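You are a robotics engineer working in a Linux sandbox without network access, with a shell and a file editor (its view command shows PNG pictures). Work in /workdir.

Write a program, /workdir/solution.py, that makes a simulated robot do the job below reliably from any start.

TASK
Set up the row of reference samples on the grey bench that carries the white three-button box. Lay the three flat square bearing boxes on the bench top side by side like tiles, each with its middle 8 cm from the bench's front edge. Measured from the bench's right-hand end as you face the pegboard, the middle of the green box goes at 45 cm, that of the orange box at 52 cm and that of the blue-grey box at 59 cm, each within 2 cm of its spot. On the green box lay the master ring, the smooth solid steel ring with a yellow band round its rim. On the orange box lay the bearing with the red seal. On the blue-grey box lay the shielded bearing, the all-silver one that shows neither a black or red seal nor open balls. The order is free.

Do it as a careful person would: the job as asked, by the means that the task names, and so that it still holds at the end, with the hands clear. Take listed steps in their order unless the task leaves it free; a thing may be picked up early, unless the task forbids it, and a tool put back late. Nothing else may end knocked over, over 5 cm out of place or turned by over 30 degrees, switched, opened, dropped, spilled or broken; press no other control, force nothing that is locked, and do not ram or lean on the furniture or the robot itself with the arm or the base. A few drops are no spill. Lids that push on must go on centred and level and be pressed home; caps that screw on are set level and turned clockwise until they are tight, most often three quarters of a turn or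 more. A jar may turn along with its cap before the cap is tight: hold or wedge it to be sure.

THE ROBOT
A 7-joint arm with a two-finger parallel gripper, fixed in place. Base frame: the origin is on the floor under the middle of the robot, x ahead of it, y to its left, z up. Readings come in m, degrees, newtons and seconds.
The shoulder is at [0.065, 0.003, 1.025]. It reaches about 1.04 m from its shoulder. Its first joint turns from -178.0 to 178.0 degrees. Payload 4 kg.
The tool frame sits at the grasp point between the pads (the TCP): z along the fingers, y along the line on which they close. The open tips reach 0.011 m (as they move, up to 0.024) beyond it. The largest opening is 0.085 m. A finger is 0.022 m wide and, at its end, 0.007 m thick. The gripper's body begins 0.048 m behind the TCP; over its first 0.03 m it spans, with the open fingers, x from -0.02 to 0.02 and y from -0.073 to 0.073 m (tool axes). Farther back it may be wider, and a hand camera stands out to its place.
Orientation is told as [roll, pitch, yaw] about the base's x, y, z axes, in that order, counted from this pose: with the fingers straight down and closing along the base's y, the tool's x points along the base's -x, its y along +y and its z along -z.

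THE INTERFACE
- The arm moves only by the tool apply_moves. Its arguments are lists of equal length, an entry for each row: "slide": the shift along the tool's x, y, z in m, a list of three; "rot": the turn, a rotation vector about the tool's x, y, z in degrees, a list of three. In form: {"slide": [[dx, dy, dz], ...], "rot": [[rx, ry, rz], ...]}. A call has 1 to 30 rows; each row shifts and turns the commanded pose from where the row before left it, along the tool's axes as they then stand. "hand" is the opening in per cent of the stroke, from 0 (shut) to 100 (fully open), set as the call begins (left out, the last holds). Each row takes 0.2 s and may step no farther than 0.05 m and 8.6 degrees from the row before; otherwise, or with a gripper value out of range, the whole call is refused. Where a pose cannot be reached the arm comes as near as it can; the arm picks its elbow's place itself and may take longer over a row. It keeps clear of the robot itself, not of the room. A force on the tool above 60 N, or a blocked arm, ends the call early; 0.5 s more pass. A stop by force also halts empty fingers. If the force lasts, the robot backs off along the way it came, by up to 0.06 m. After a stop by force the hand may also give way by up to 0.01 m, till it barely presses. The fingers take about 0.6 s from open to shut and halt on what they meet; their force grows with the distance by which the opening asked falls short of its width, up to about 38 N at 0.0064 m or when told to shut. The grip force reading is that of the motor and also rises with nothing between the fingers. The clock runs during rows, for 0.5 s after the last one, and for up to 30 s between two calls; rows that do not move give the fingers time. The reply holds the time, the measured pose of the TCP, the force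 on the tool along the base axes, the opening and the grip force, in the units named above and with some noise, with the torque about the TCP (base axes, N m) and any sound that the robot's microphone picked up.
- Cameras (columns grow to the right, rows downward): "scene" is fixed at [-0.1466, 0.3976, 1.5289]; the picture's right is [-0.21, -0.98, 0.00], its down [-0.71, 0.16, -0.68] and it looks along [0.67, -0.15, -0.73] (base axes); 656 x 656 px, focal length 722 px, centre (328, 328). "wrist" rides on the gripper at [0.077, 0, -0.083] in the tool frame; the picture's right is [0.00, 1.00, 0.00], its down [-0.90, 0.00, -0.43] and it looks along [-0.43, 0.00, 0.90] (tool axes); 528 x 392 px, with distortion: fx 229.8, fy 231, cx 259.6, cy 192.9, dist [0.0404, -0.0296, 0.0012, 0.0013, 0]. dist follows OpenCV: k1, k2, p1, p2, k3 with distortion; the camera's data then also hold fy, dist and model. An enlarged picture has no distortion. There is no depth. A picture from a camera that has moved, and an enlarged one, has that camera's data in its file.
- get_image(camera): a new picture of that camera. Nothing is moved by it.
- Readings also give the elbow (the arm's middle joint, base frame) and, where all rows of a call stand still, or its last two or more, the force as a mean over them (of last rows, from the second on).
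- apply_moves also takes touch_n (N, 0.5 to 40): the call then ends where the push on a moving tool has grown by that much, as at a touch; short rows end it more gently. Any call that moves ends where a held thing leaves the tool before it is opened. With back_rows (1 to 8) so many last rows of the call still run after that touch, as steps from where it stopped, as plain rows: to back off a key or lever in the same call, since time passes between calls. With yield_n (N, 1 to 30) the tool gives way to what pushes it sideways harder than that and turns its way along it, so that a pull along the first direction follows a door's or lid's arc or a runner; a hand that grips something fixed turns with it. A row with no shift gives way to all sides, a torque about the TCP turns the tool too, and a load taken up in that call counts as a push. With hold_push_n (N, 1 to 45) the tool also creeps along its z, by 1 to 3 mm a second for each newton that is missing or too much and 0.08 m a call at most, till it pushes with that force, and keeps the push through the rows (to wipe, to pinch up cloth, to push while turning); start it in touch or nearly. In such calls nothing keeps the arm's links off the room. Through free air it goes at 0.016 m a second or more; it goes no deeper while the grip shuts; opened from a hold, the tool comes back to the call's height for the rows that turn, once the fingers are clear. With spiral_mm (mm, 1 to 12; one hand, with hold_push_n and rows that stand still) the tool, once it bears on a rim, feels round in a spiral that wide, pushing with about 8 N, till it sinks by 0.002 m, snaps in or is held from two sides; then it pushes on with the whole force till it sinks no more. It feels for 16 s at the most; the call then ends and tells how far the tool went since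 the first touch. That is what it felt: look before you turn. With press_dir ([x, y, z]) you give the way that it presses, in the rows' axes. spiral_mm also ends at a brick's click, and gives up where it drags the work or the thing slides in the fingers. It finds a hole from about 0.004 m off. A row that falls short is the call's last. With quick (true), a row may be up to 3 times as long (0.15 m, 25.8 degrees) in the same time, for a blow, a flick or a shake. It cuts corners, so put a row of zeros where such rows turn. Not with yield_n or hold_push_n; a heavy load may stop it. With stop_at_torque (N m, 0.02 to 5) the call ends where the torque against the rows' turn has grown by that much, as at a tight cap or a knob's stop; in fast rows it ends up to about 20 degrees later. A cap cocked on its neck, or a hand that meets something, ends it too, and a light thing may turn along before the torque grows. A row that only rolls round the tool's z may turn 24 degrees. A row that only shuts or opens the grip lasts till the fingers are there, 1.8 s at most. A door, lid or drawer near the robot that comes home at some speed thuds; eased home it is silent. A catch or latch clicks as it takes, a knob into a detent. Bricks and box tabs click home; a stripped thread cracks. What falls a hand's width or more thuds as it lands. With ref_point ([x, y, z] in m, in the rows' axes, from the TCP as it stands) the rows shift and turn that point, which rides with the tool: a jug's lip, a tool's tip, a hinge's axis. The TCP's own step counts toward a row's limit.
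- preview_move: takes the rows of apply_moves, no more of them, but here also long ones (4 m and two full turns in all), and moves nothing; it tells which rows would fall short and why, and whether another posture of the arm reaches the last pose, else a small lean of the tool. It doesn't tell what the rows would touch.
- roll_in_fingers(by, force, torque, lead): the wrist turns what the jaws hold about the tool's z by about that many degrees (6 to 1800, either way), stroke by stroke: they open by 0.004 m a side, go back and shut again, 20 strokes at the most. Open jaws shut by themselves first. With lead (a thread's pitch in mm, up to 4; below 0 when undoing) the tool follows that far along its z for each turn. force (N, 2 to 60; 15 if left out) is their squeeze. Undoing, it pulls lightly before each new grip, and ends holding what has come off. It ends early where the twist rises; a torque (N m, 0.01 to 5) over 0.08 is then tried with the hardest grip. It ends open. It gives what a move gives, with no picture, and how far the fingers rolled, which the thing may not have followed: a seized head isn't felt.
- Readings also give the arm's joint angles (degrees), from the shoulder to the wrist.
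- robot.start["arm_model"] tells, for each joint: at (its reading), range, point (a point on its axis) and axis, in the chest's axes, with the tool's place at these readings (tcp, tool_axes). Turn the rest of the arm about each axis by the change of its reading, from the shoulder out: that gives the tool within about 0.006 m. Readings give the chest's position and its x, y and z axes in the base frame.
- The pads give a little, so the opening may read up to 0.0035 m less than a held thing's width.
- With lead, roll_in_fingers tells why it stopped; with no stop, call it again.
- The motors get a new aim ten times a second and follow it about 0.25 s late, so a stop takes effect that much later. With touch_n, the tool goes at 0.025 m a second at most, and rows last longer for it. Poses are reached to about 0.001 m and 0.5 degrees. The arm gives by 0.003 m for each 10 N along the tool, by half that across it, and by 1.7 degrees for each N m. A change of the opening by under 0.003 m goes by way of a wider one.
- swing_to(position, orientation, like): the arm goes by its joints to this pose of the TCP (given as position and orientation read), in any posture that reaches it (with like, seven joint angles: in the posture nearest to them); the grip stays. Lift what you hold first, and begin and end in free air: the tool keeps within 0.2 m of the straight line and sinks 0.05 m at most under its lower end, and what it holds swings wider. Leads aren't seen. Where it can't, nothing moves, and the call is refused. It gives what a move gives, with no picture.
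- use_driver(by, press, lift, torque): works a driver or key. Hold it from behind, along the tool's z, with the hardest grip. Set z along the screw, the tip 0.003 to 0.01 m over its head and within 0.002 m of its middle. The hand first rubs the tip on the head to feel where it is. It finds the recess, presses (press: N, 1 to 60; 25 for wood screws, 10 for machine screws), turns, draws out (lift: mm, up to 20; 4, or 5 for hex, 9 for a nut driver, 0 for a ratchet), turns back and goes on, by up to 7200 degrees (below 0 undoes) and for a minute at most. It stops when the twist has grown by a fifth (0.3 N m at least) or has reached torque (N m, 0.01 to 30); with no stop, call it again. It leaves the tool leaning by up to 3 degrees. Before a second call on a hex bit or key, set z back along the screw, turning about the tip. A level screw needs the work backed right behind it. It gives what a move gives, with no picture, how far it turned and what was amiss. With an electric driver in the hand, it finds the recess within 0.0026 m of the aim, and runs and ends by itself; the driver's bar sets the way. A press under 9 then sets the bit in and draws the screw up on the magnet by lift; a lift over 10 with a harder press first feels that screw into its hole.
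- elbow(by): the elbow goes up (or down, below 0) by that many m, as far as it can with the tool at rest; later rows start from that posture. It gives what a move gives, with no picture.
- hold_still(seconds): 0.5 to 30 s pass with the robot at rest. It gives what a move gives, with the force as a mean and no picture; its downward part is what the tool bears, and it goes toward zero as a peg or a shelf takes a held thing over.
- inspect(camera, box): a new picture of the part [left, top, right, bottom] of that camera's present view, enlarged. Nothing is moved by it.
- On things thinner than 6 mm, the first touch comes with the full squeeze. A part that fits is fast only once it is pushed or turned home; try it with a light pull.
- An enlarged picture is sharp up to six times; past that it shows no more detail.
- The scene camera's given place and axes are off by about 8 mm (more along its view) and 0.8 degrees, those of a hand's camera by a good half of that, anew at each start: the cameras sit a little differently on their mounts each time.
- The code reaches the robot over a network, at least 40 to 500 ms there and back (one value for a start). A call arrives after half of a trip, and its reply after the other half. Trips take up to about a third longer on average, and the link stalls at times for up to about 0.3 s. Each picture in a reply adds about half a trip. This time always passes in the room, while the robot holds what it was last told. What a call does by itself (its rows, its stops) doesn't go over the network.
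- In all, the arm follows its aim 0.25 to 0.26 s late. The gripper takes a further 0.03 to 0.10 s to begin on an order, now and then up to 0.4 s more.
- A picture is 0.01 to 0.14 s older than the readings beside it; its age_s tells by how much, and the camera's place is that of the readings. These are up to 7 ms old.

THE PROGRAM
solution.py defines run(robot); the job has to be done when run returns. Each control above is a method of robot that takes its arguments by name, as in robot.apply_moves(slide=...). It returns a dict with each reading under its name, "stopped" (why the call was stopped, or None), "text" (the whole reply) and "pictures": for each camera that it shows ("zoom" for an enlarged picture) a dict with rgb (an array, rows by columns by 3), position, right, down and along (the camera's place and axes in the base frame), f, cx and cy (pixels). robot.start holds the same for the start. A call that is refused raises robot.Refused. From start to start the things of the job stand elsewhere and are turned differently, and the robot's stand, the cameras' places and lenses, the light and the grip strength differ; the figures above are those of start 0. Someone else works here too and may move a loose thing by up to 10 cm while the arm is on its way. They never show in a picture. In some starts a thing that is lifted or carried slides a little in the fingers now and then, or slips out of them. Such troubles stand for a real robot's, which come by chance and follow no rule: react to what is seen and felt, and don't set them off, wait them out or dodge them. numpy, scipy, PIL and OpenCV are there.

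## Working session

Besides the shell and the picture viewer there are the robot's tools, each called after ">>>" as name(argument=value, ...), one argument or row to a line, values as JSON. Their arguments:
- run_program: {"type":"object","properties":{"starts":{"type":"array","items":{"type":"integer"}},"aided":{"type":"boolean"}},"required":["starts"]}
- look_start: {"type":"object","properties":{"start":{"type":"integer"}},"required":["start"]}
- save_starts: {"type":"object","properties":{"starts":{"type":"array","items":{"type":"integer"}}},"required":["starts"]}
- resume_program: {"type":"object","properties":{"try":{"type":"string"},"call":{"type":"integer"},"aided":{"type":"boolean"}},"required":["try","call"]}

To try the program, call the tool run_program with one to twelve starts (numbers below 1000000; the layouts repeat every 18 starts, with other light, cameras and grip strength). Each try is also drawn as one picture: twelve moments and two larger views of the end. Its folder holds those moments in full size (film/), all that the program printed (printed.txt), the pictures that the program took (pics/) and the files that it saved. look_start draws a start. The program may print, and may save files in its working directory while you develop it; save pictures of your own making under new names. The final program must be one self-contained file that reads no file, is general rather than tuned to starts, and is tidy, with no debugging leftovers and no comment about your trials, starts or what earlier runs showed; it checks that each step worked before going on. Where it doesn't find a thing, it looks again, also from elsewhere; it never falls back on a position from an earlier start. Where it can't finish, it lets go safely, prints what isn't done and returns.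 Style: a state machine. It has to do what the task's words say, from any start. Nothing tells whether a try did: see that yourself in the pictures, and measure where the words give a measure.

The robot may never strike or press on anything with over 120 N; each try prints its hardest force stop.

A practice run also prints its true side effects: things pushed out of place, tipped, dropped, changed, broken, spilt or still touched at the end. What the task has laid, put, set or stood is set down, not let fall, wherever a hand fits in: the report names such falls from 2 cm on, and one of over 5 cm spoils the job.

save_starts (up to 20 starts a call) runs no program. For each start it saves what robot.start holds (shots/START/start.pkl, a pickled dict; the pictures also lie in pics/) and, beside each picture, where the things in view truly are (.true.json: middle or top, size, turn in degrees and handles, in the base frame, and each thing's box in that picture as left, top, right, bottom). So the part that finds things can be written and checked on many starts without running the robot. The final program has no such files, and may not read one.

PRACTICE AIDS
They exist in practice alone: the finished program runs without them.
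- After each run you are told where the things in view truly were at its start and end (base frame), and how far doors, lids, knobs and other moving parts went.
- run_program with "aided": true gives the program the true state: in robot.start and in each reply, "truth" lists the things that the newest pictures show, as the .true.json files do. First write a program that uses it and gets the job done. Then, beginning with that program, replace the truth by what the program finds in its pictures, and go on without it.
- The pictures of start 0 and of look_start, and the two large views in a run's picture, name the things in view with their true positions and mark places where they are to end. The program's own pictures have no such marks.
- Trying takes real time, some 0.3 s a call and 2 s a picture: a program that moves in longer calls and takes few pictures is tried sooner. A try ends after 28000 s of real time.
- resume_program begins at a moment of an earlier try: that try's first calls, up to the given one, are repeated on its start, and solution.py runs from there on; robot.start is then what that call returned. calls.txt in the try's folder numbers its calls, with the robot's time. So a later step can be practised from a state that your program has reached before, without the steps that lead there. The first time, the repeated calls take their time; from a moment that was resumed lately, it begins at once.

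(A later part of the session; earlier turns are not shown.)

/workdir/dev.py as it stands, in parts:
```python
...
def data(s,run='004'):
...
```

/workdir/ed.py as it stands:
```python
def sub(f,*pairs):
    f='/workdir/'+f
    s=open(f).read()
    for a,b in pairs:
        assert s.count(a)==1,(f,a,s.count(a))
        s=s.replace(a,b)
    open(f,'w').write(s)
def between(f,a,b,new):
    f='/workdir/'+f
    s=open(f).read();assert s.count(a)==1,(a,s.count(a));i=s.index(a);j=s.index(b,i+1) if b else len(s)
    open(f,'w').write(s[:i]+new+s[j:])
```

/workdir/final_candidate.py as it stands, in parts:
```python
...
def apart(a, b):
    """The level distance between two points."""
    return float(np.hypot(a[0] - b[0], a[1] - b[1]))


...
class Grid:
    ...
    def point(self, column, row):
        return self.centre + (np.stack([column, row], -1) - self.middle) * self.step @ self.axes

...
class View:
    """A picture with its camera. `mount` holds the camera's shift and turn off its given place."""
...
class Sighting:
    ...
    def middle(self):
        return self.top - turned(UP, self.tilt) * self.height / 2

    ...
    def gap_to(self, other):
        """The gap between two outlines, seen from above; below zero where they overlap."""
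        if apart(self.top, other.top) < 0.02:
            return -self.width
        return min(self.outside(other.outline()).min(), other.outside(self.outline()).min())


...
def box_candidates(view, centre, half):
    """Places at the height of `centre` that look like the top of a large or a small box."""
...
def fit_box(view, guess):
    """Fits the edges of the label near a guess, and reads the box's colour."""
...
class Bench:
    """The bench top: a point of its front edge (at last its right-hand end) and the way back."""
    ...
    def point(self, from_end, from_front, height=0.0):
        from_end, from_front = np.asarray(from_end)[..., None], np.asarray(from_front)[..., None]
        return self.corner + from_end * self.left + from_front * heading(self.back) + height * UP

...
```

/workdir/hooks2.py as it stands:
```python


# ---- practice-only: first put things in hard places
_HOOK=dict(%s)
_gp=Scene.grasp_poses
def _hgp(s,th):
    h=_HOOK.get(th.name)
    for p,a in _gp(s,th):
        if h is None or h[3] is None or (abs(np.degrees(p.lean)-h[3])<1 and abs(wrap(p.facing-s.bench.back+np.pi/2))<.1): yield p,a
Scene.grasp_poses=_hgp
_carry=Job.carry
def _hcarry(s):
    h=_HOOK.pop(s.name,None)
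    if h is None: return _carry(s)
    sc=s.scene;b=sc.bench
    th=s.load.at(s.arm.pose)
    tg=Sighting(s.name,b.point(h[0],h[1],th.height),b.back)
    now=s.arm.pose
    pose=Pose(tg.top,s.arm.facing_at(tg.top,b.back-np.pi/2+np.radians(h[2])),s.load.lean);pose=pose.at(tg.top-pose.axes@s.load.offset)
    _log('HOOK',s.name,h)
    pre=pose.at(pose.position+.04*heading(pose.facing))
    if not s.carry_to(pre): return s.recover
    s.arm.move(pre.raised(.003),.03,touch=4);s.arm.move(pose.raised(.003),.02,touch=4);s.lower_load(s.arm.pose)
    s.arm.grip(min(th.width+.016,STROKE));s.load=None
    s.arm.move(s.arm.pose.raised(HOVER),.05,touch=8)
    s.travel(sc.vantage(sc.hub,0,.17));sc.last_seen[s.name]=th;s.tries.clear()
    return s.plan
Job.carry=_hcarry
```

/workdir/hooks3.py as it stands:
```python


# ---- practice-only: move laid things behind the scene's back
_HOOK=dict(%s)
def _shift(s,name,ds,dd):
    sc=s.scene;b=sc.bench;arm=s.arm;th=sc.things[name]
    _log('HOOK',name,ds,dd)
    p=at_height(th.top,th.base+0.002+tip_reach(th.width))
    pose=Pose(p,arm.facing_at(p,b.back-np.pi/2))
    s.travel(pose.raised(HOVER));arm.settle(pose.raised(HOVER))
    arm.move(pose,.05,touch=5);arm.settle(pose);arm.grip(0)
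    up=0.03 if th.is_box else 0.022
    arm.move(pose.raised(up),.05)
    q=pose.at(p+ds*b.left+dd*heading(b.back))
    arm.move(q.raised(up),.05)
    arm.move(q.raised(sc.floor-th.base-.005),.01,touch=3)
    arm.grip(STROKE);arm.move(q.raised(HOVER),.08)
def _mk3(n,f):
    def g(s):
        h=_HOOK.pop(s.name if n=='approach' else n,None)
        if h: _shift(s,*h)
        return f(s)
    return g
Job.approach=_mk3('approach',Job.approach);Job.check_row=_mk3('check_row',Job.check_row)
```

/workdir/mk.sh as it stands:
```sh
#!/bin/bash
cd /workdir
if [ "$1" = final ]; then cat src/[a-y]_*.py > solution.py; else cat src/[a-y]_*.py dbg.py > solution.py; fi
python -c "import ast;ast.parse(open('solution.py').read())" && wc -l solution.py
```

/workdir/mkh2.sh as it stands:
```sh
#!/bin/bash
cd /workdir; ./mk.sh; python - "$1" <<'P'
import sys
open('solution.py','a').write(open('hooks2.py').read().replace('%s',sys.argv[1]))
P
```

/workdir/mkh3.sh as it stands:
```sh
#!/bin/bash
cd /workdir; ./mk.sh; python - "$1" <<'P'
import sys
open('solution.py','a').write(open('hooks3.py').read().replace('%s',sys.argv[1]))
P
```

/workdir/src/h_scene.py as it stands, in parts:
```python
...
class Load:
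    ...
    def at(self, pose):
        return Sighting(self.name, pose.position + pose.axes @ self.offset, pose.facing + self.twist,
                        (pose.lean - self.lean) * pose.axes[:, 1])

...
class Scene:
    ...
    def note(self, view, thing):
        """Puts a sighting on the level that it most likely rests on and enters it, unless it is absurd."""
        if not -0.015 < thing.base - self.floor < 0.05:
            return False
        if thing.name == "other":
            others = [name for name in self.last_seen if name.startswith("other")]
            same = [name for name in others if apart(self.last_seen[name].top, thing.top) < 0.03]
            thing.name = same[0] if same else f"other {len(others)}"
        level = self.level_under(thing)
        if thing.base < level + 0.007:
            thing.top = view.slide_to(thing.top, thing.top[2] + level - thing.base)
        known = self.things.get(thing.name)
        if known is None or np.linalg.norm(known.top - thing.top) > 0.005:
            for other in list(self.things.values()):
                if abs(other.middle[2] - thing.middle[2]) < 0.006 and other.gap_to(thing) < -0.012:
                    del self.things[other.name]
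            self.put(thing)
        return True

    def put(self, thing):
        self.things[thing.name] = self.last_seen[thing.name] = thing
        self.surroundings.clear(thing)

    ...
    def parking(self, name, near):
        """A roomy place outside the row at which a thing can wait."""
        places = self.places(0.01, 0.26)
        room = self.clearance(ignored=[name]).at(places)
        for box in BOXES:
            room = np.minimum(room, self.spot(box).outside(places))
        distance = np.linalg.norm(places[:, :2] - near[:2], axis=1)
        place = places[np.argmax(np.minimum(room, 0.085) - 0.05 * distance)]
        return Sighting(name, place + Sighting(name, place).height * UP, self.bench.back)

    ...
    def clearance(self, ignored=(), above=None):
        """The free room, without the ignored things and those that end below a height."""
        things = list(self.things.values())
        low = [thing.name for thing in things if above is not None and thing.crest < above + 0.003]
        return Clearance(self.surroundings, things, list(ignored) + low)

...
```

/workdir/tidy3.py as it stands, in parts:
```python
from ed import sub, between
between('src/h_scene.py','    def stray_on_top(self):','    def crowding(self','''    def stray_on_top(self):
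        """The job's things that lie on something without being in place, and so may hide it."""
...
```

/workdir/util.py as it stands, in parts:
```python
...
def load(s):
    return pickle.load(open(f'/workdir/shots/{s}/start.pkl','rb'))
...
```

>>> run_program(
  starts=[13],
)

```text
start 13: the program ran to its end; ended at 384 s after 215 calls; force stops 0; side effects: none; picture: runs/019_start13/film.png
truly, at the start (base frame, m): bearing box middle [0.264, 0.5, 0.811], turned -45.0 degrees; width bench top top [0.447, 0.599, 0.8], turned -45.0 degrees; bearing box middle [0.384, 0.394, 0.811], turned -45.0 degrees; bearing box middle [0.497, 0.281, 0.81], turned -45.0 degrees; width master ring middle [0.391, 0.528, 0.808], turned 72.0 degrees; red sealed bearing middle [0.543, 0.208, 0.808], turned -8.0 degrees; shielded bearing middle [0.596, 0.387, 0.808], turned -19.0 degrees; inner ring middle [0.451, 0.468, 0.808], turned to -0.0 degrees (shut 0.0, open 360.0); black sealed bearing middle [0.451, 0.468, 0.808], turned 9.0 degrees; probe holder middle [0.398, 0.613, 0.82], turned -20.0 degrees; sensor bracket middle [0.479, 0.567, 0.821], turned 55.0 degrees; open bearing middle [0.511, 0.408, 0.808], turned -171.0 degrees; inner ring middle [0.511, 0.408, 0.808], turned to -0.0 degrees (shut 0.0, open 360.0)
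truly, at the end (base frame, m): bearing box middle [0.438, 0.174, 0.811], turned -45.0 degrees; width bench top top [0.447, 0.599, 0.8], turned -45.0 degrees; bearing box middle [0.386, 0.227, 0.811], turned -45.0 degrees; bearing box middle [0.336, 0.275, 0.81], turned -46.0 degrees; width master ring middle [0.437, 0.174, 0.83], turned 117.0 degrees; red sealed bearing middle [0.387, 0.226, 0.83], turned -8.0 degrees; shielded bearing middle [0.336, 0.275, 0.829], turned -18.0 degrees; inner ring middle [0.387, 0.226, 0.83], turned to -0.1 degrees (shut 0.0, open 360.0); inner ring middle [0.336, 0.275, 0.829], turned to 0.0 degrees (shut 0.0, open 360.0); open bearing middle [0.511, 0.408, 0.808], turned -171.0 degrees; inner ring middle [0.511, 0.408, 0.808], turned to -0.0 degrees (shut 0.0, open 360.0); m-six by twenty-two cap screw middle [0.599, 0.301, 0.805], turned -25.0 degrees; inner ring middle [0.451, 0.468, 0.808], turned to -0.0 degrees (shut 0.0, open 360.0); black sealed bearing middle [0.451, 0.468, 0.808], turned 9.0 degrees; width gauge start button middle [0.67, 0.268, 0.858], slid to -0.0 (shut 0.0, open 0.004); locating mandrel middle [0.532, 0.507, 0.817], turned -45.0 degrees
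truly, parts that move: inner ring turns from 0 (shut) to 360 (open) degrees: -0 at the start, -0 to -0 on the way, -0 at the end; inner ring turns from 0 (shut) to 360 (open) degrees: -0 at the start, -0 to -0 on the way, -0 at the end; inner ring turns from 0 (shut) to 360 (open) degrees: -0 at the start, -0 to -0 on the way, -0 at the end; inner ring turns from 0 (shut) to 360 (open) degrees: -0 at the start, -0 to -0 on the way, 0 at the end; inner ring turns from 0 (shut) to 360 (open) degrees: -0 at the start, -0 to -0 on the way, -0 at the end; width gauge start button slides from 0 (shut) to 4 (open) mm: -0 at the start, -0 to -0 on the way, -0 at the end; width gauge zero button slides from 0 (shut) to 4 (open) mm: -0 at the start, -0 to -0 on the way, -0 at the end; inner ring turns from 0 (shut) to 360 (open) degrees: 0 at the start, 0 to 0 on the way, 0 at the end
The row of samples is set up.
sea:ma sea:ma app:gr app:or app:bl app:ma app:re app:sh che app:gr app:ma che
```

```bash
cd /workdir && ./mkh3.sh "shielded=('green',-0.08,0.02),check_row=('orange',0.0,0.025)"
```

```text
1737 solution.py
```

>>> run_program(
  starts=[0,4],
)

```text
start 0: the program ran to its end; ended at 502 s after 275 calls; force stops 0; side effects: none; picture: runs/020_start0/film.png
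truly, at the start (base frame, m): bearing box middle [0.269, 0.495, 0.811], turned -45.0 degrees; width bench top top [0.447, 0.599, 0.8], turned -45.0 degrees; bearing box middle [0.389, 0.389, 0.811], turned -45.0 degrees; bearing box middle [0.502, 0.276, 0.81], turned -45.0 degrees; width master ring middle [0.396, 0.523, 0.808], turned 72.0 degrees; red sealed bearing middle [0.583, 0.156, 0.808], turned -17.0 degrees; shielded bearing middle [0.601, 0.382, 0.808], turned -19.0 degrees; inner ring middle [0.583, 0.156, 0.808], turned to -0.0 degrees (shut 0.0, open 360.0); width bench upper right drawer key middle [0.56, -0.063, 0.713], turned to -0.0 degrees (shut 0.0, open 90.0); width gauge start button middle [0.67, 0.268, 0.858], slid to -0.0 (shut 0.0, open 0.004); m-six by twenty-two cap screw middle [0.604, 0.296, 0.805], turned -25.0 degrees; width bench upper right drawer middle [0.642, 0.027, 0.652], slid to 0.0 (shut 0.0, open 0.3)
truly, at the end (base frame, m): bearing box middle [0.437, 0.177, 0.811], turned -46.0 degrees; width bench top top [0.447, 0.599, 0.8], turned -45.0 degrees; bearing box middle [0.404, 0.244, 0.811], turned -45.0 degrees; bearing box middle [0.336, 0.277, 0.81], turned -46.0 degrees; width master ring middle [0.439, 0.175, 0.83], turned 117.0 degrees; red sealed bearing middle [0.386, 0.227, 0.83], turned 14.0 degrees; shielded bearing middle [0.336, 0.276, 0.829], turned -35.0 degrees; inner ring middle [0.386, 0.227, 0.83], turned to -0.0 degrees (shut 0.0, open 360.0); inner ring middle [0.336, 0.276, 0.829], turned to 0.0 degrees (shut 0.0, open 360.0); open bearing middle [0.516, 0.403, 0.808], turned -171.0 degrees; inner ring middle [0.516, 0.403, 0.808], turned to -0.0 degrees (shut 0.0, open 360.0); m-six by twenty-two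 cap screw middle [0.604, 0.296, 0.805], turned -25.0 degrees; inner ring middle [0.456, 0.463, 0.808], turned to -0.0 degrees (shut 0.0, open 360.0); black sealed bearing middle [0.456, 0.463, 0.808], turned 9.0 degrees; width gauge start button middle [0.67, 0.268, 0.858], slid to -0.0 (shut 0.0, open 0.004); locating mandrel middle [0.537, 0.502, 0.817], turned -45.0 degrees
truly, parts that move: inner ring turns from 0 (shut) to 360 (open) degrees: -0 at the start, -0 to -0 on the way, -0 at the end; width bench upper right drawer key turns from 0 (shut) to 90 (open) degrees: -0 at the start, -0 to -0 on the way, -0 at the end; width gauge start button slides from 0 (shut) to 4 (open) mm: -0 at the start, -0 to -0 on the way, -0 at the end; width bench upper right drawer slides from 0 (shut) to 300 (open) mm: 0 at the start, 0 to 0 on the way, 0 at the end; inner ring turns from 0 (shut) to 360 (open) degrees: -0 at the start, -0 to -0 on the way, -0 at the end; inner ring turns from 0 (shut) to 360 (open) degrees: -0 at the start, -0 to -0 on the way, -0 at the end; inner ring turns from 0 (shut) to 360 (open) degrees: -0 at the start, -0 to -0 on the way, 0 at the end; inner ring turns from 0 (shut) to 360 (open) degrees: -0 at the start, -0 to -0 on the way, -0 at the end
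The row of samples is set up.
sea:ma sea:ma app:gr mis app:gr app:or app:bl app:ma app:re app:sh che app:ma app:gr app:ma app:re che

start 4: the program ran to its end; ended at 532 s after 322 calls; force stops 0; side effects: none; picture: runs/020_start4/film.png
truly, at the start (base frame, m): bearing box middle [0.283, 0.551, 0.811], turned -45.0 degrees; width bench top top [0.518, 0.599, 0.8], turned -45.0 degrees; bearing box middle [0.404, 0.445, 0.811], turned -45.0 degrees; bearing box middle [0.517, 0.332, 0.81], turned -45.0 degrees; width master ring middle [0.411, 0.579, 0.808], turned 72.0 degrees; red sealed bearing middle [0.593, 0.209, 0.808], turned -116.0 degrees; shielded bearing middle [0.616, 0.438, 0.808], turned -19.0 degrees; inner ring middle [0.531, 0.459, 0.808], turned to -0.0 degrees (shut 0.0, open 360.0); open bearing middle [0.531, 0.459, 0.808], turned -171.0 degrees; black sealed bearing middle [0.471, 0.519, 0.808], turned 9.0 degrees; inner ring middle [0.471, 0.519, 0.808], turned to -0.0 degrees (shut 0.0, open 360.0); inner ring middle [0.593, 0.209, 0.808], turned to -0.0 degrees (shut 0.0, open 360.0); m-six by twenty-two cap screw middle [0.618, 0.352, 0.805], turned -25.0 degrees; inner ring middle [0.616, 0.438, 0.808], turned to -0.0 degrees (shut 0.0, open 360.0); locating mandrel middle [0.552, 0.558, 0.817], turned -45.0 degrees; sensor bracket middle [0.499, 0.618, 0.821], turned 55.0 degrees
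truly, at the end (base frame, m): bearing box middle [0.506, 0.174, 0.811], turned -135.0 degrees; width bench top top [0.518, 0.599, 0.8], turned -45.0 degrees; bearing box middle [0.454, 0.226, 0.811], turned -45.0 degrees; bearing box middle [0.406, 0.276, 0.81], turned -45.0 degrees; width master ring middle [0.505, 0.174, 0.83], turned 117.0 degrees; red sealed bearing middle [0.453, 0.225, 0.83], turned -153.0 degrees; shielded bearing middle [0.407, 0.276, 0.829], turned -94.0 degrees; inner ring middle [0.453, 0.225, 0.83], turned to 2.5 degrees (shut 0.0, open 360.0); inner ring middle [0.407, 0.276, 0.829], turned to -0.0 degrees (shut 0.0, open 360.0); m-six by twenty-two cap screw middle [0.618, 0.352, 0.805], turned -25.0 degrees; inner ring middle [0.531, 0.459, 0.808], turned to -0.0 degrees (shut 0.0, open 360.0); open bearing middle [0.531, 0.459, 0.808], turned -171.0 degrees; black sealed bearing middle [0.471, 0.519, 0.808], turned 9.0 degrees; inner ring middle [0.471, 0.519, 0.808], turned to -0.0 degrees (shut 0.0, open 360.0); m-six by twenty-two cap screw middle [0.696, 0.411, 0.805], turned 35.0 degrees; locating mandrel middle [0.552, 0.558, 0.817], turned -45.0 degrees
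truly, parts that move: inner ring turns from 0 (shut) to 360 (open) degrees: -0 at the start, -0 to -0 on the way, -0 at the end; inner ring turns from 0 (shut) to 360 (open) degrees: -0 at the start, -0 to -0 on the way, -0 at the end; inner ring turns from 0 (shut) to 360 (open) degrees: -0 at the start, -0 to -0 on the way, -0 at the end; inner ring turns from 0 (shut) to 360 (open) degrees: -0 at the start, -0 to -0 on the way, -0 at the end; inner ring turns from 0 (shut) to 360 (open) degrees: -0 at the start, -0 to -0 on the way, -0 at the end; width gauge start button slides from 0 (shut) to 4 (open) mm: -0 at the start, -0 to -0 on the way, -0 at the end; width gauge zero button slides from 0 (shut) to 4 (open) mm: -0 at the start, -0 to -0 on the way, -0 at the end; inner ring turns from 0 (shut) to 360 (open) degrees: -0 at the start, -0 to -0 on the way, -0 at the end
The row of samples is set up.
sea:ma sea:ma app:gr rec:gr app:gr app:or app:bl app:ma app:re app:sh che app:ma app:gr app:ma app:re app:or app:re che
```

```bash
cd /workdir && grep -n -A60 "HOOK orange" runs/020_start0/log.txt >/dev/null; awk '/STATE approach red/{n++} n==2' runs/020_start0/log.txt | grep -E "STATE|put|view|route" | cut -c1-100 | head -24
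cat > halt.py <<'E'
# how often is the target box seen at the halt?
import sys,glob,json,re,importlib.util,numpy as np,pickle
spec=importlib.util.spec_from_file_location('S','/workdir/final_candidate.py');S=importlib.util.module_from_spec(spec);sys.modules['S']=S;spec.loader.exec_module(S)
from PIL import Image
for r in sys.argv[1:]:
    d=pickle.load(open(r+'/data.pkl','rb'));b=S.Bench(*d['bench']);out=[]
    L=open(r+'/log.txt').read().splitlines()
    for i,l in enumerate(L):
        m=re.match(r'STATE carry (master|red|shielded) \S+ s=(\S+) d=(\S+) h=3',l)
        if not m: continue
        for k in L[i+1:]:
            if k.startswith('STATE'): break
            if k.startswith('  view'):
                v=S.View.__new__(S.View);v.__dict__.update(d['views'][int(k.split()[1])]);v.rgb=v.rgb.astype(np.float32)
                c=b.point(float(m[2])/1000,float(m[3])/1000,.022)
                f=[S.fit_box(v,g) for g in S.box_candidates(v,c,.14)]
                q=[x for x in f if S.apart(x.top,c)<.035]
                out.append('%s:%s'%(m[1][:2],'%.2f'%q[0].quality if q else '-'))
                Image.fromarray(v.rgb.astype(np.uint8)).save('view/halt_%s_%d.png'%(r[5:],len(out)))
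                break
    print(r,*out)
E
python halt.py runs/020_start0 runs/020_start4 runs/015_start1{01,02,03,04,05,06,07,08,09,10} runs/016_*
```

```text
STATE approach red red s=519.8 d=80.2 h=38.0 a=0.0 q=1.00
  view 91
  view 92
  put red s=518.2 d=105.5 h=38.0 a=0.0 q=0.21 
STATE pick red 
  view 93
  view 94
STATE draw_out  
STATE carry red red s=519.8 d=80.2 h=38.0 a=0.0 q=1.00
  route n=3 lift=34
  view 95
  route n=3 lift=34
STATE set_down red 
  view 96
  view 97
STATE release red 
  put red s=520.5 d=80.1 h=35.7 a=0.0 q=1.00 
  view 98
  view 99
  put red s=519.1 d=80.6 h=38.0 a=0.0 q=0.14 
STATE plan  
STATE check_row  
  view 100
  view 101
runs/020_start0 ma:0.82 re:0.70 sh:0.76 ma:0.00 ma:0.74 re:0.58
runs/020_start4 ma:0.86 re:0.74 sh:0.69 ma:- ma:0.73 re:0.63 re:0.71
runs/015_start101 ma:0.79 re:0.76 sh:0.83
runs/015_start102 ma:0.47 re:0.80 sh:0.82
runs/015_start103 ma:0.82 re:0.76 sh:0.76
runs/015_start104 ma:0.69 re:0.69 sh:0.76
runs/015_start105 ma:0.79 re:0.74 sh:-
runs/015_start106 ma:0.78 re:0.74 sh:0.76
runs/015_start107 ma:0.72 re:0.76 sh:0.71
runs/015_start108 ma:0.75 re:0.71 sh:0.76
runs/015_start109 ma:0.79 re:0.77 sh:0.76
runs/015_start110 ma:0.82 re:0.78 sh:0.73
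runs/016_start16 ma:0.69 re:0.71 sh:0.84
runs/016_start21 ma:- re:0.72 sh:0.84
```

```bash
cd /workdir && python - <<'E'
from ed import sub
sub('src/h_scene.py',
('''            for other in list(self.things.values()):
                if abs(other.middle[2] - thing.middle[2]) < 0.006 and other.gap_to(thing) < -0.012:
                    del self.things[other.name]
            self.put(thing)
        return True
''','''            self.forget_outdated(thing)
            self.put(thing)
        return True

    def forget_outdated(self, thing):
        """Forgets what lay where a thing is now, and what it lay on if that may have moved with it."""
        before = self.last_seen.get(thing.name, thing).top
        has_ridden = thing.base > self.floor + 0.01 and apart(before, thing.top) > 0.008
        for other in list(self.things.values()):
            replaced = abs(other.middle[2] - thing.middle[2]) < 0.006 and other.gap_to(thing) < -0.012
            if replaced or (has_ridden and apart(other.top, before) < 0.012):
                del self.things[other.name]
'''),
('room = self.clearance(ignored=[name]).at(places)','room = self.clearance().at(places)'))
E
./mkh3.sh "shielded=('green',-0.06,0.075),check_row=('orange',0.0,0.025)"
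```

```text
1744 solution.py
```

>>> run_program(
  starts=[0,27],
)

```text
start 0: the program ran to its end; ended at 535 s after 301 calls; force stops 0; side effects: none; picture: runs/021_start0/film.png
truly, at the start (base frame, m): bearing box middle [0.269, 0.495, 0.811], turned -45.0 degrees; width bench top top [0.447, 0.599, 0.8], turned -45.0 degrees; bearing box middle [0.389, 0.389, 0.811], turned -45.0 degrees; bearing box middle [0.502, 0.276, 0.81], turned -45.0 degrees; width master ring middle [0.396, 0.523, 0.808], turned 72.0 degrees; red sealed bearing middle [0.583, 0.156, 0.808], turned -17.0 degrees; shielded bearing middle [0.601, 0.382, 0.808], turned -19.0 degrees; inner ring middle [0.583, 0.156, 0.808], turned to -0.0 degrees (shut 0.0, open 360.0); width bench upper right drawer key middle [0.56, -0.063, 0.713], turned to -0.0 degrees (shut 0.0, open 90.0); width gauge start button middle [0.67, 0.268, 0.858], slid to -0.0 (shut 0.0, open 0.004); m-six by twenty-two cap screw middle [0.604, 0.296, 0.805], turned -25.0 degrees; width bench upper right drawer middle [0.642, 0.027, 0.652], slid to 0.0 (shut 0.0, open 0.3)
truly, at the end (base frame, m): bearing box middle [0.437, 0.174, 0.811], turned -46.0 degrees; width bench top top [0.447, 0.599, 0.8], turned -45.0 degrees; bearing box middle [0.387, 0.225, 0.811], turned -45.0 degrees; bearing box middle [0.337, 0.277, 0.81], turned -46.0 degrees; width master ring middle [0.437, 0.172, 0.83], turned 116.0 degrees; red sealed bearing middle [0.388, 0.224, 0.83], turned -4.0 degrees; shielded bearing middle [0.337, 0.275, 0.829], turned -34.0 degrees; inner ring middle [0.388, 0.224, 0.83], turned to -0.0 degrees (shut 0.0, open 360.0); inner ring middle [0.337, 0.275, 0.829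], turned to 0.0 degrees (shut 0.0, open 360.0); inner ring middle [0.516, 0.403, 0.808], turned to -0.0 degrees (shut 0.0, open 360.0); open bearing middle [0.516, 0.403, 0.808], turned -171.0 degrees; m-six by twenty-two cap screw middle [0.604, 0.296, 0.805], turned -25.0 degrees; inner ring middle [0.456, 0.463, 0.808], turned to -0.0 degrees (shut 0.0, open 360.0); black sealed bearing middle [0.456, 0.463, 0.808], turned 9.0 degrees; width gauge start button middle [0.67, 0.268, 0.858], slid to -0.0 (shut 0.0, open 0.004); locating mandrel middle [0.537, 0.502, 0.817], turned -45.0 degrees
truly, parts that move: inner ring turns from 0 (shut) to 360 (open) degrees: -0 at the start, -0 to -0 on the way, -0 at the end; width bench upper right drawer key turns from 0 (shut) to 90 (open) degrees: -0 at the start, -0 to -0 on the way, -0 at the end; width gauge start button slides from 0 (shut) to 4 (open) mm: -0 at the start, -0 to -0 on the way, -0 at the end; width bench upper right drawer slides from 0 (shut) to 300 (open) mm: 0 at the start, 0 to 0 on the way, 0 at the end; inner ring turns from 0 (shut) to 360 (open) degrees: -0 at the start, -0 to -0 on the way, -0 at the end; inner ring turns from 0 (shut) to 360 (open) degrees: -0 at the start, -0 to -0 on the way, -0 at the end; inner ring turns from 0 (shut) to 360 (open) degrees: -0 at the start, -0 to -0 on the way, -0 at the end; inner ring turns from 0 (shut) to 360 (open) degrees: -0 at the start, -0 to -0 on the way, -0 at the end
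The row of samples is set up.
sea:ma sea:ma app:gr app:or app:bl app:ma app:re app:sh che app:re app:ma app:gr app:or app:ma app:re che

start 27: the program ran to its end; ended at 639 s after 292 calls; force stops 0; side effects: none; picture: runs/021_start27/film.png
truly, at the start (base frame, m): bearing box middle [0.216, 0.547, 0.811], turned -45.0 degrees; width bench top top [0.447, 0.599, 0.8], turned -45.0 degrees; bearing box middle [0.336, 0.441, 0.811], turned -45.0 degrees; bearing box middle [0.45, 0.328, 0.81], turned -45.0 degrees; width master ring middle [0.343, 0.576, 0.808], turned 72.0 degrees; red sealed bearing middle [0.557, 0.198, 0.808], turned 18.0 degrees; shielded bearing middle [0.549, 0.434, 0.808], turned -19.0 degrees; inner ring middle [0.464, 0.456, 0.808], turned to -0.0 degrees (shut 0.0, open 360.0); open bearing middle [0.464, 0.456, 0.808], turned -171.0 degrees; black sealed bearing middle [0.404, 0.516, 0.808], turned 9.0 degrees; inner ring middle [0.404, 0.516, 0.808], turned to -0.0 degrees (shut 0.0, open 360.0); m-six by twenty-two cap screw middle [0.551, 0.348, 0.805], turned -25.0 degrees; inner ring middle [0.549, 0.434, 0.808], turned to -0.0 degrees (shut 0.0, open 360.0); inner ring middle [0.557, 0.198, 0.808], turned to -0.0 degrees (shut 0.0, open 360.0); locating mandrel middle [0.485, 0.555, 0.817], turned -45.0 degrees; sensor bracket middle [0.432, 0.615, 0.821], turned 55.0 degrees
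truly, at the end (base frame, m): bearing box middle [0.436, 0.176, 0.811], turned -45.0 degrees; width bench top top [0.447, 0.599, 0.8], turned -45.0 degrees; bearing box middle [0.385, 0.227, 0.811], turned -45.0 degrees; bearing box middle [0.335, 0.275, 0.81], turned -45.0 degrees; width master ring middle [0.436, 0.176, 0.83], turned 116.0 degrees; red sealed bearing middle [0.386, 0.226, 0.83], turned -9.0 degrees; shielded bearing middle [0.336, 0.274, 0.829], turned -35.0 degrees; inner ring middle [0.386, 0.226, 0.83], turned to -1.2 degrees (shut 0.0, open 360.0); inner ring middle [0.336, 0.274, 0.829], turned to 0.0 degrees (shut 0.0, open 360.0); m-six by twenty-two cap screw middle [0.551, 0.348, 0.805], turned -25.0 degrees; inner ring middle [0.464, 0.456, 0.808], turned to -0.0 degrees (shut 0.0, open 360.0); open bearing middle [0.464, 0.456, 0.808], turned -171.0 degrees; width gauge start button middle [0.67, 0.268, 0.858], slid to -0.0 (shut 0.0, open 0.004); black sealed bearing middle [0.404, 0.516, 0.808], turned 9.0 degrees; inner ring middle [0.404, 0.516, 0.808], turned to -0.0 degrees (shut 0.0, open 360.0); m-six by twenty-two cap screw middle [0.629, 0.408, 0.805], turned 35.0 degrees
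truly, parts that move: inner ring turns from 0 (shut) to 360 (open) degrees: -0 at the start, -0 to -0 on the way, -0 at the end; inner ring turns from 0 (shut) to 360 (open) degrees: -0 at the start, -0 to -0 on the way, -0 at the end; inner ring turns from 0 (shut) to 360 (open) degrees: -0 at the start, -0 to -0 on the way, -0 at the end; inner ring turns from 0 (shut) to 360 (open) degrees: -0 at the start, -0 to -0 on the way, -0 at the end; width gauge start button slides from 0 (shut) to 4 (open) mm: -0 at the start, -0 to -0 on the way, -0 at the end; inner ring turns from 0 (shut) to 360 (open) degrees: -0 at the start, -0 to -0 on the way, -0 at the end; width gauge zero button slides from 0 (shut) to 4 (open) mm: -0 at the start, -0 to -0 on the way, -0 at the end; inner ring turns from 0 (shut) to 360 (open) degrees: 0.1 at the start, 0.1 to 0.1 on the way, 0.1 at the end
The row of samples is set up.
sea:ma sea:ma app:gr app:or app:bl app:ma app:re app:sh che app:re app:ma app:gr app:or app:ma app:re che
```

```bash
cd /workdir && cat runs/014_start0/printed.txt runs/014_start27/printed.txt; ./mkh2.sh "master=(0.862,0.30,0,-30)"
```

```text
Not in place: the blue-grey box, the shielded sample
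sea:ma sea:ma app:gr rec:gr app:gr app:or app:bl sea:bl sea:bl sea:bl sea:bl sea:bl sea:bl sea:bl sea:bl sea:bl sea:bl sea:bl sea:bl sea:bl sea:bl sea:bl sea:bl sea:bl sea:bl sea:bl sea:bl app:ma sea:ma sea:ma sea:ma sea:ma sea:ma app:ma app:re sea:re app:re che
Not in place: the master sample
sea:ma sea:ma app:gr rec:gr app:gr rec:gr app:gr app:or app:bl sea:bl app:bl app:ma sea:ma app:ma mis app:ma mis app:ma mis app:ma mis app:ma mis app:ma mis app:ma mis app:ma mis app:ma mis app:ma mis app:ma app:re sea:re app:re app:sh che
1744 solution.py
```

>>> run_program(
  starts=[0,27],
)

```text
start 0: the program ran to its end; ended at 361 s after 188 calls; force stops 0; side effects: none; picture: runs/022_start0/film.png
truly, at the start (base frame, m): bearing box middle [0.269, 0.495, 0.811], turned -45.0 degrees; width bench top top [0.447, 0.599, 0.8], turned -45.0 degrees; bearing box middle [0.389, 0.389, 0.811], turned -45.0 degrees; bearing box middle [0.502, 0.276, 0.81], turned -45.0 degrees; width master ring middle [0.396, 0.523, 0.808], turned 72.0 degrees; red sealed bearing middle [0.583, 0.156, 0.808], turned -17.0 degrees; shielded bearing middle [0.601, 0.382, 0.808], turned -19.0 degrees; inner ring middle [0.583, 0.156, 0.808], turned to -0.0 degrees (shut 0.0, open 360.0); width bench upper right drawer key middle [0.56, -0.063, 0.713], turned to -0.0 degrees (shut 0.0, open 90.0); width gauge start button middle [0.67, 0.268, 0.858], slid to -0.0 (shut 0.0, open 0.004); m-six by twenty-two cap screw middle [0.604, 0.296, 0.805], turned -25.0 degrees; width bench upper right drawer middle [0.642, 0.027, 0.652], slid to 0.0 (shut 0.0, open 0.3)
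truly, at the end (base frame, m): bearing box middle [0.438, 0.174, 0.811], turned -46.0 degrees; width bench top top [0.447, 0.599, 0.8], turned -45.0 degrees; bearing box middle [0.388, 0.226, 0.811], turned -45.0 degrees; bearing box middle [0.336, 0.277, 0.81], turned -45.0 degrees; width master ring middle [0.438, 0.174, 0.83], turned 71.0 degrees; red sealed bearing middle [0.388, 0.224, 0.83], turned -17.0 degrees; shielded bearing middle [0.336, 0.275, 0.829], turned -34.0 degrees; inner ring middle [0.388, 0.224, 0.83], turned to -0.0 degrees (shut 0.0, open 360.0); inner ring middle [0.336, 0.275, 0.829], turned to 0.0 degrees (shut 0.0, open 360.0); inner ring middle [0.516, 0.403, 0.808], turned to -0.0 degrees (shut 0.0, open 360.0); open bearing middle [0.516, 0.403, 0.808], turned -171.0 degrees; m-six by twenty-two cap screw middle [0.604, 0.296, 0.805], turned -25.0 degrees; black sealed bearing middle [0.456, 0.463, 0.808], turned 9.0 degrees; inner ring middle [0.456, 0.463, 0.808], turned to -0.0 degrees (shut 0.0, open 360.0); width gauge start button middle [0.67, 0.268, 0.858], slid to -0.0 (shut 0.0, open 0.004); locating mandrel middle [0.537, 0.502, 0.817], turned -45.0 degrees
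truly, parts that move: inner ring turns from 0 (shut) to 360 (open) degrees: -0 at the start, -0 to -0 on the way, -0 at the end; width bench upper right drawer key turns from 0 (shut) to 90 (open) degrees: -0 at the start, -0 to -0 on the way, -0 at the end; width gauge start button slides from 0 (shut) to 4 (open) mm: -0 at the start, -0 to -0 on the way, -0 at the end; width bench upper right drawer slides from 0 (shut) to 300 (open) mm: 0 at the start, 0 to 0 on the way, 0 at the end; inner ring turns from 0 (shut) to 360 (open) degrees: -0 at the start, -0 to -0 on the way, -0 at the end; inner ring turns from 0 (shut) to 360 (open) degrees: -0 at the start, -0 to -0 on the way, -0 at the end; inner ring turns from 0 (shut) to 360 (open) degrees: -0 at the start, -0 to -0 on the way, -0 at the end; inner ring turns from 0 (shut) to 360 (open) degrees: -0 at the start, -0 to -0 on the way, -0 at the end
The row of samples is set up.
sea:ma sea:ma app:gr app:or app:bl app:ma sea:ma sea:ma sea:ma app:ma app:re app:sh che

start 27: the program ran to its end; ended at 495 s after 200 calls; force stops 0; side effects: none; picture: runs/022_start27/film.png
truly, at the start (base frame, m): bearing box middle [0.216, 0.547, 0.811], turned -45.0 degrees; width bench top top [0.447, 0.599, 0.8], turned -45.0 degrees; bearing box middle [0.336, 0.441, 0.811], turned -45.0 degrees; bearing box middle [0.45, 0.328, 0.81], turned -45.0 degrees; width master ring middle [0.343, 0.576, 0.808], turned 72.0 degrees; red sealed bearing middle [0.557, 0.198, 0.808], turned 18.0 degrees; shielded bearing middle [0.549, 0.434, 0.808], turned -19.0 degrees; inner ring middle [0.464, 0.456, 0.808], turned to -0.0 degrees (shut 0.0, open 360.0); open bearing middle [0.464, 0.456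, 0.808], turned -171.0 degrees; black sealed bearing middle [0.404, 0.516, 0.808], turned 9.0 degrees; inner ring middle [0.404, 0.516, 0.808], turned to -0.0 degrees (shut 0.0, open 360.0); m-six by twenty-two cap screw middle [0.551, 0.348, 0.805], turned -25.0 degrees; inner ring middle [0.549, 0.434, 0.808], turned to -0.0 degrees (shut 0.0, open 360.0); inner ring middle [0.557, 0.198, 0.808], turned to -0.0 degrees (shut 0.0, open 360.0); locating mandrel middle [0.485, 0.555, 0.817], turned -45.0 degrees; sensor bracket middle [0.432, 0.615, 0.821], turned 55.0 degrees
truly, at the end (base frame, m): bearing box middle [0.436, 0.175, 0.811], turned -45.0 degrees; width bench top top [0.447, 0.599, 0.8], turned -45.0 degrees; bearing box middle [0.383, 0.225, 0.811], turned -45.0 degrees; bearing box middle [0.334, 0.276, 0.81], turned -45.0 degrees; width master ring middle [0.435, 0.175, 0.83], turned 64.0 degrees; red sealed bearing middle [0.382, 0.225, 0.83], turned 63.0 degrees; shielded bearing middle [0.334, 0.275, 0.829], turned -34.0 degrees; inner ring middle [0.382, 0.225, 0.83], turned to 0.0 degrees (shut 0.0, open 360.0); inner ring middle [0.334, 0.275, 0.829], turned to -0.0 degrees (shut 0.0, open 360.0); m-six by twenty-two cap screw middle [0.551, 0.348, 0.805], turned -25.0 degrees; inner ring middle [0.464, 0.456, 0.808], turned to -0.0 degrees (shut 0.0, open 360.0); open bearing middle [0.464, 0.456, 0.808], turned -171.0 degrees; width gauge start button middle [0.67, 0.268, 0.858], slid to -0.0 (shut 0.0, open 0.004); black sealed bearing middle [0.404, 0.516, 0.808], turned 9.0 degrees; inner ring middle [0.404, 0.516, 0.808], turned to -0.0 degrees (shut 0.0, open 360.0); m-six by twenty-two cap screw middle [0.629, 0.408, 0.805], turned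 35.0 degrees
truly, parts that move: inner ring turns from 0 (shut) to 360 (open) degrees: -0 at the start, -0 to -0 on the way, -0 at the end; inner ring turns from 0 (shut) to 360 (open) degrees: -0 at the start, -0 to -0 on the way, -0 at the end; inner ring turns from 0 (shut) to 360 (open) degrees: -0 at the start, -0 to -0 on the way, -0 at the end; inner ring turns from 0 (shut) to 360 (open) degrees: -0 at the start, -0 to -0 on the way, -0 at the end; width gauge start button slides from 0 (shut) to 4 (open) mm: -0 at the start, -0 to -0 on the way, -0 at the end; inner ring turns from 0 (shut) to 360 (open) degrees: -0 at the start, -0 to -0 on the way, -0 at the end; width gauge zero button slides from 0 (shut) to 4 (open) mm: -0 at the start, -0 to -0 on the way, -0 at the end; inner ring turns from 0 (shut) to 360 (open) degrees: -0 at the start, -0 to -0 on the way, -0 at the end
The row of samples is set up.
sea:ma sea:ma app:gr app:or app:bl app:ma sea:ma app:ma mis app:ma mis app:ma mis app:ma app:re app:sh che
```

```bash
cd /workdir && ./mk.sh final && cp solution.py final_candidate.py && md5sum solution.py && awk 'length>110' solution.py | wc -l; grep -n -i -E "open\(|pickle|_log|debug|truth|hook|practice" solution.py; python - <<'E'
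import ast,re
s=open('/workdir/solution.py').read()
names=set()
for n in ast.walk(ast.parse(s)):
    if isinstance(n,(ast.FunctionDef,ast.ClassDef)): names.add(n.name)
    if isinstance(n,ast.Name) and isinstance(n.ctx,ast.Store): names.add(n.id)
    if isinstance(n,ast.Attribute) and isinstance(n.ctx,ast.Store): names.add(n.attr)
    if isinstance(n,ast.alias): names.add(n.asname or n.name)
print([n for n in sorted(names) if len(re.findall(r'\b'+n+r'\b',s))<2])
E
```

```text
1678 solution.py
3ca8fe4e795e20e6c9ea37f1d72d91a9  solution.py
0
['__post_init__']
```

>>> run_program(
  starts=[2012,2013,2014,2015,2016,2017,2018,2019,2020,2021,2022,2025],
)

```text
start 2012: the program ran to its end; ended at 361 s after 180 calls; force stops 0; side effects: none; picture: runs/023_start2012/film.png
truly, at the start (base frame, m): bearing box middle [0.305, 0.53, 0.811], turned -45.0 degrees; width bench top top [0.483, 0.635, 0.8], turned -45.0 degrees; bearing box middle [0.425, 0.424, 0.811], turned -45.0 degrees; bearing box middle [0.538, 0.31, 0.81], turned -45.0 degrees; width master ring middle [0.432, 0.558, 0.808], turned 72.0 degrees; red sealed bearing middle [0.651, 0.174, 0.808], turned 45.0 degrees; shielded bearing middle [0.637, 0.416, 0.808], turned -19.0 degrees; inner ring middle [0.651, 0.174, 0.808], turned to -0.0 degrees (shut 0.0, open 360.0); width gauge start button middle [0.706, 0.303, 0.858], slid to -0.0 (shut 0.0, open 0.004); width bench upper right drawer key middle [0.595, -0.028, 0.713], turned to -0.0 degrees (shut 0.0, open 90.0); m-six by twenty-two cap screw middle [0.64, 0.33, 0.805], turned -25.0 degrees
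truly, at the end (base frame, m): bearing box middle [0.474, 0.211, 0.811], turned -45.0 degrees; width bench top top [0.483, 0.635, 0.8], turned -45.0 degrees; bearing box middle [0.423, 0.262, 0.811], turned -45.0 degrees; bearing box middle [0.374, 0.312, 0.81], turned -45.0 degrees; width master ring middle [0.472, 0.213, 0.83], turned 124.0 degrees; red sealed bearing middle [0.422, 0.263, 0.83], turned 63.0 degrees; shielded bearing middle [0.371, 0.313, 0.829], turned -35.0 degrees; inner ring middle [0.422, 0.263, 0.83], turned to 0.9 degrees (shut 0.0, open 360.0); inner ring middle [0.371, 0.313, 0.829], turned to -0.0 degrees (shut 0.0, open 360.0); open bearing middle [0.552, 0.438, 0.808], turned -171.0 degrees; inner ring middle [0.552, 0.438, 0.808], turned to -0.0 degrees (shut 0.0, open 360.0); m-six by twenty-two cap screw middle [0.64, 0.33, 0.805], turned -25.0 degrees; inner ring middle [0.492, 0.498, 0.808], turned to -0.0 degrees (shut 0.0, open 360.0); black sealed bearing middle [0.492, 0.498, 0.808], turned 9.0 degrees; width gauge start button middle [0.706, 0.303, 0.858], slid to -0.0 (shut 0.0, open 0.004); locating mandrel middle [0.573, 0.537, 0.817], turned -45.0 degrees
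truly, parts that move: inner ring turns from 0 (shut) to 360 (open) degrees: -0 at the start, -0 to -0 on the way, -0 at the end; width gauge start button slides from 0 (shut) to 4 (open) mm: -0 at the start, -0 to -0 on the way, -0 at the end; width bench upper right drawer key turns from 0 (shut) to 90 (open) degrees: -0 at the start, -0 to -0 on the way, -0 at the end; inner ring turns from 0 (shut) to 360 (open) degrees: -0 at the start, -0 to -0 on the way, -0 at the end; inner ring turns from 0 (shut) to 360 (open) degrees: -0 at the start, -0 to -0 on the way, -0 at the end; inner ring turns from 0 (shut) to 360 (open) degrees: -0 at the start, -0 to -0 on the way, -0 at the end; inner ring turns from 0 (shut) to 360 (open) degrees: -0 at the start, -0 to 0.9 on the way, 0.9 at the end; width gauge zero button slides from 0 (shut) to 4 (open) mm: -0 at the start, -0 to -0 on the way, -0 at the end
The row of samples is set up.

start 2013: the program ran to its end; ended at 291 s after 169 calls; force stops 0; side effects: none; picture: runs/023_start2013/film.png
truly, at the start (base frame, m): bearing box middle [0.301, 0.533, 0.811], turned -45.0 degrees; width bench top top [0.482, 0.635, 0.8], turned -45.0 degrees; bearing box middle [0.421, 0.427, 0.811], turned -45.0 degrees; bearing box middle [0.534, 0.314, 0.81], turned -45.0 degrees; width master ring middle [0.428, 0.562, 0.808], turned 72.0 degrees; red sealed bearing middle [0.64, 0.154, 0.808], turned -142.0 degrees; shielded bearing middle [0.633, 0.42, 0.808], turned -19.0 degrees; inner ring middle [0.64, 0.154, 0.808], turned to -0.0 degrees (shut 0.0, open 360.0); width gauge start button middle [0.706, 0.303, 0.858], slid to -0.0 (shut 0.0, open 0.004); m-six by twenty-two cap screw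 middle [0.636, 0.334, 0.805], turned -25.0 degrees; width bench upper right drawer key middle [0.595, -0.028, 0.713], turned to -0.0 degrees (shut 0.0, open 90.0); open bearing middle [0.549, 0.441, 0.808], turned -171.0 degrees; inner ring middle [0.549, 0.441, 0.808], turned to -0.0 degrees (shut 0.0, open 360.0); width gauge zero button middle [0.748, 0.345, 0.858], slid to -0.0 (shut 0.0, open 0.004); inner ring middle [0.633, 0.42, 0.808], turned to -0.0 degrees (shut 0.0, open 360.0)
truly, at the end (base frame, m): bearing box middle [0.471, 0.21, 0.811], turned -45.0 degrees; width bench top top [0.482, 0.635, 0.8], turned -45.0 degrees; bearing box middle [0.421, 0.262, 0.811], turned -46.0 degrees; bearing box middle [0.37, 0.312, 0.81], turned -45.0 degrees; width master ring middle [0.471, 0.209, 0.83], turned 132.0 degrees; red sealed bearing middle [0.421, 0.26, 0.83], turned -142.0 degrees; shielded bearing middle [0.371, 0.309, 0.829], turned -34.0 degrees; inner ring middle [0.421, 0.26, 0.83], turned to -0.0 degrees (shut 0.0, open 360.0); inner ring middle [0.371, 0.309, 0.829], turned to -0.0 degrees (shut 0.0, open 360.0); open bearing middle [0.549, 0.441, 0.808], turned -171.0 degrees; inner ring middle [0.549, 0.441, 0.808], turned to -0.0 degrees (shut 0.0, open 360.0); m-six by twenty-two cap screw middle [0.636, 0.334, 0.805], turned -25.0 degrees; inner ring middle [0.488, 0.502, 0.808], turned to -0.0 degrees (shut 0.0, open 360.0); black sealed bearing middle [0.488, 0.502, 0.808], turned 9.0 degrees; width gauge start button middle [0.706, 0.303, 0.858], slid to -0.0 (shut 0.0, open 0.004); locating mandrel middle [0.57, 0.54, 0.817], turned -45.0 degrees
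truly, parts that move: inner ring turns from 0 (shut) to 360 (open) degrees: -0 at the start, -0 to -0 on the way, -0 at the end; width gauge start button slides from 0 (shut) to 4 (open) mm: -0 at the start, -0 to -0 on the way, -0 at the end; width bench upper right drawer key turns from 0 (shut) to 90 (open) degrees: -0 at the start, -0 to -0 on the way, -0 at the end; inner ring turns from 0 (shut) to 360 (open) degrees: -0 at the start, -0 to -0 on the way, -0 at the end; width gauge zero button slides from 0 (shut) to 4 (open) mm: -0 at the start, -0 to -0 on the way, -0 at the end; inner ring turns from 0 (shut) to 360 (open) degrees: -0 at the start, -0 to -0 on the way, -0 at the end; inner ring turns from 0 (shut) to 360 (open) degrees: -0 at the start, -0 to -0 on the way, -0 at the end; inner ring turns from 0 (shut) to 360 (open) degrees: -0 at the start, -0 to -0 on the way, -0 at the end
The row of samples is set up.

start 2014: the program ran to its end; ended at 326 s after 191 calls; force stops 0; side effects: none; picture: runs/023_start2014/film.png
truly, at the start (base frame, m): bearing box middle [0.242, 0.451, 0.811], turned -45.0 degrees; width bench top top [0.412, 0.564, 0.8], turned -45.0 degrees; bearing box middle [0.363, 0.345, 0.811], turned -45.0 degrees; bearing box middle [0.476, 0.231, 0.81], turned -45.0 degrees; width master ring middle [0.346, 0.477, 0.808], turned 138.0 degrees; red sealed bearing middle [0.575, 0.09, 0.808], turned -45.0 degrees; shielded bearing middle [0.575, 0.338, 0.808], turned -19.0 degrees; inner ring middle [0.43, 0.419, 0.808], turned to -0.0 degrees (shut 0.0, open 360.0); black sealed bearing middle [0.43, 0.419, 0.808], turned 9.0 degrees; probe holder middle [0.377, 0.564, 0.82], turned -20.0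 degrees; sensor bracket middle [0.458, 0.518, 0.821], turned 55.0 degrees; inner ring middle [0.49, 0.359, 0.808], turned to -0.0 degrees (shut 0.0, open 360.0); open bearing middle [0.49, 0.359, 0.808], turned -171.0 degrees; locating mandrel middle [0.511, 0.458, 0.817], turned -45.0 degrees; toe clamp middle [0.44, 0.606, 0.818], turned 35.0 degrees; m-six by twenty-two cap screw middle [0.506, 0.562, 0.805], turned -45.0 degrees
truly, at the end (base frame, m): bearing box middle [0.401, 0.141, 0.811], turned -45.0 degrees; width bench top top [0.412, 0.564, 0.8], turned -45.0 degrees; bearing box middle [0.35, 0.191, 0.811], turned -45.0 degrees; bearing box middle [0.3, 0.242, 0.81], turned -45.0 degrees; width master ring middle [0.398, 0.143, 0.83], turned 153.0 degrees; red sealed bearing middle [0.348, 0.193, 0.83], turned -45.0 degrees; shielded bearing middle [0.299, 0.242, 0.829], turned -35.0 degrees; inner ring middle [0.348, 0.193, 0.83], turned to 0.0 degrees (shut 0.0, open 360.0); inner ring middle [0.299, 0.242, 0.829], turned to 0.0 degrees (shut 0.0, open 360.0); inner ring middle [0.49, 0.359, 0.808], turned to -0.0 degrees (shut 0.0, open 360.0); open bearing middle [0.49, 0.359, 0.808], turned -171.0 degrees; m-six by twenty-two cap screw middle [0.577, 0.251, 0.805], turned -25.0 degrees; inner ring middle [0.43, 0.419, 0.808], turned to -0.0 degrees (shut 0.0, open 360.0); black sealed bearing middle [0.43, 0.419, 0.808], turned 9.0 degrees; width gauge start button middle [0.635, 0.232, 0.858], slid to -0.0 (shut 0.0, open 0.004); locating mandrel middle [0.511, 0.458, 0.817], turned -45.0 degrees
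truly, parts that move: inner ring turns from 0 (shut) to 360 (open) degrees: -0 at the start, -0 to -0 on the way, -0 at the end; inner ring turns from 0 (shut) to 360 (open) degrees: -0 at the start, -0 to -0 on the way, -0 at the end; inner ring turns from 0 (shut) to 360 (open) degrees: -0 at the start, -0 to -0 on the way, -0 at the end; width gauge start button slides from 0 (shut) to 4 (open) mm: -0 at the start, -0 to -0 on the way, -0 at the end; width gauge zero button slides from 0 (shut) to 4 (open) mm: -0 at the start, -0 to -0 on the way, -0 at the end; inner ring turns from 0 (shut) to 360 (open) degrees: -0 at the start, -0 to -0 on the way, -0 at the end; width gauge stop button slides from 0 (shut) to 4 (open) mm: -0 at the start, -0 to -0 on the way, -0 at the end; inner ring turns from 0 (shut) to 360 (open) degrees: -0 at the start, -0 to -0 on the way, -0 at the end
The row of samples is set up.

start 2015: the program ran to its end; ended at 301 s after 165 calls; force stops 0; side effects: none; picture: runs/023_start2015/film.png
truly, at the start (base frame, m): bearing box middle [0.344, 0.49, 0.811], turned -45.0 degrees; width bench top top [0.518, 0.599, 0.8], turned -45.0 degrees; bearing box middle [0.465, 0.384, 0.811], turned -45.0 degrees; bearing box middle [0.578, 0.271, 0.81], turned -45.0 degrees; width master ring middle [0.472, 0.518, 0.808], turned 72.0 degrees; red sealed bearing middle [0.663, 0.163, 0.808], turned -97.0 degrees; shielded bearing middle [0.677, 0.377, 0.808], turned -19.0 degrees; inner ring middle [0.532, 0.458, 0.808], turned to -0.0 degrees (shut 0.0, open 360.0); black sealed bearing middle [0.532, 0.458, 0.808], turned 9.0 degrees; open bearing middle [0.592, 0.398, 0.808], turned -171.0 degrees; inner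 ring middle [0.592, 0.398, 0.808], turned to -0.0 degrees (shut 0.0, open 360.0); inner ring middle [0.663, 0.163, 0.808], turned to -0.0 degrees (shut 0.0, open 360.0); m-six by twenty-two cap screw middle [0.679, 0.291, 0.805], turned -25.0 degrees; inner ring middle [0.677, 0.377, 0.808], turned to -0.0 degrees (shut 0.0, open 360.0); width gauge start button middle [0.741, 0.267, 0.858], slid to -0.0 (shut 0.0, open 0.004)
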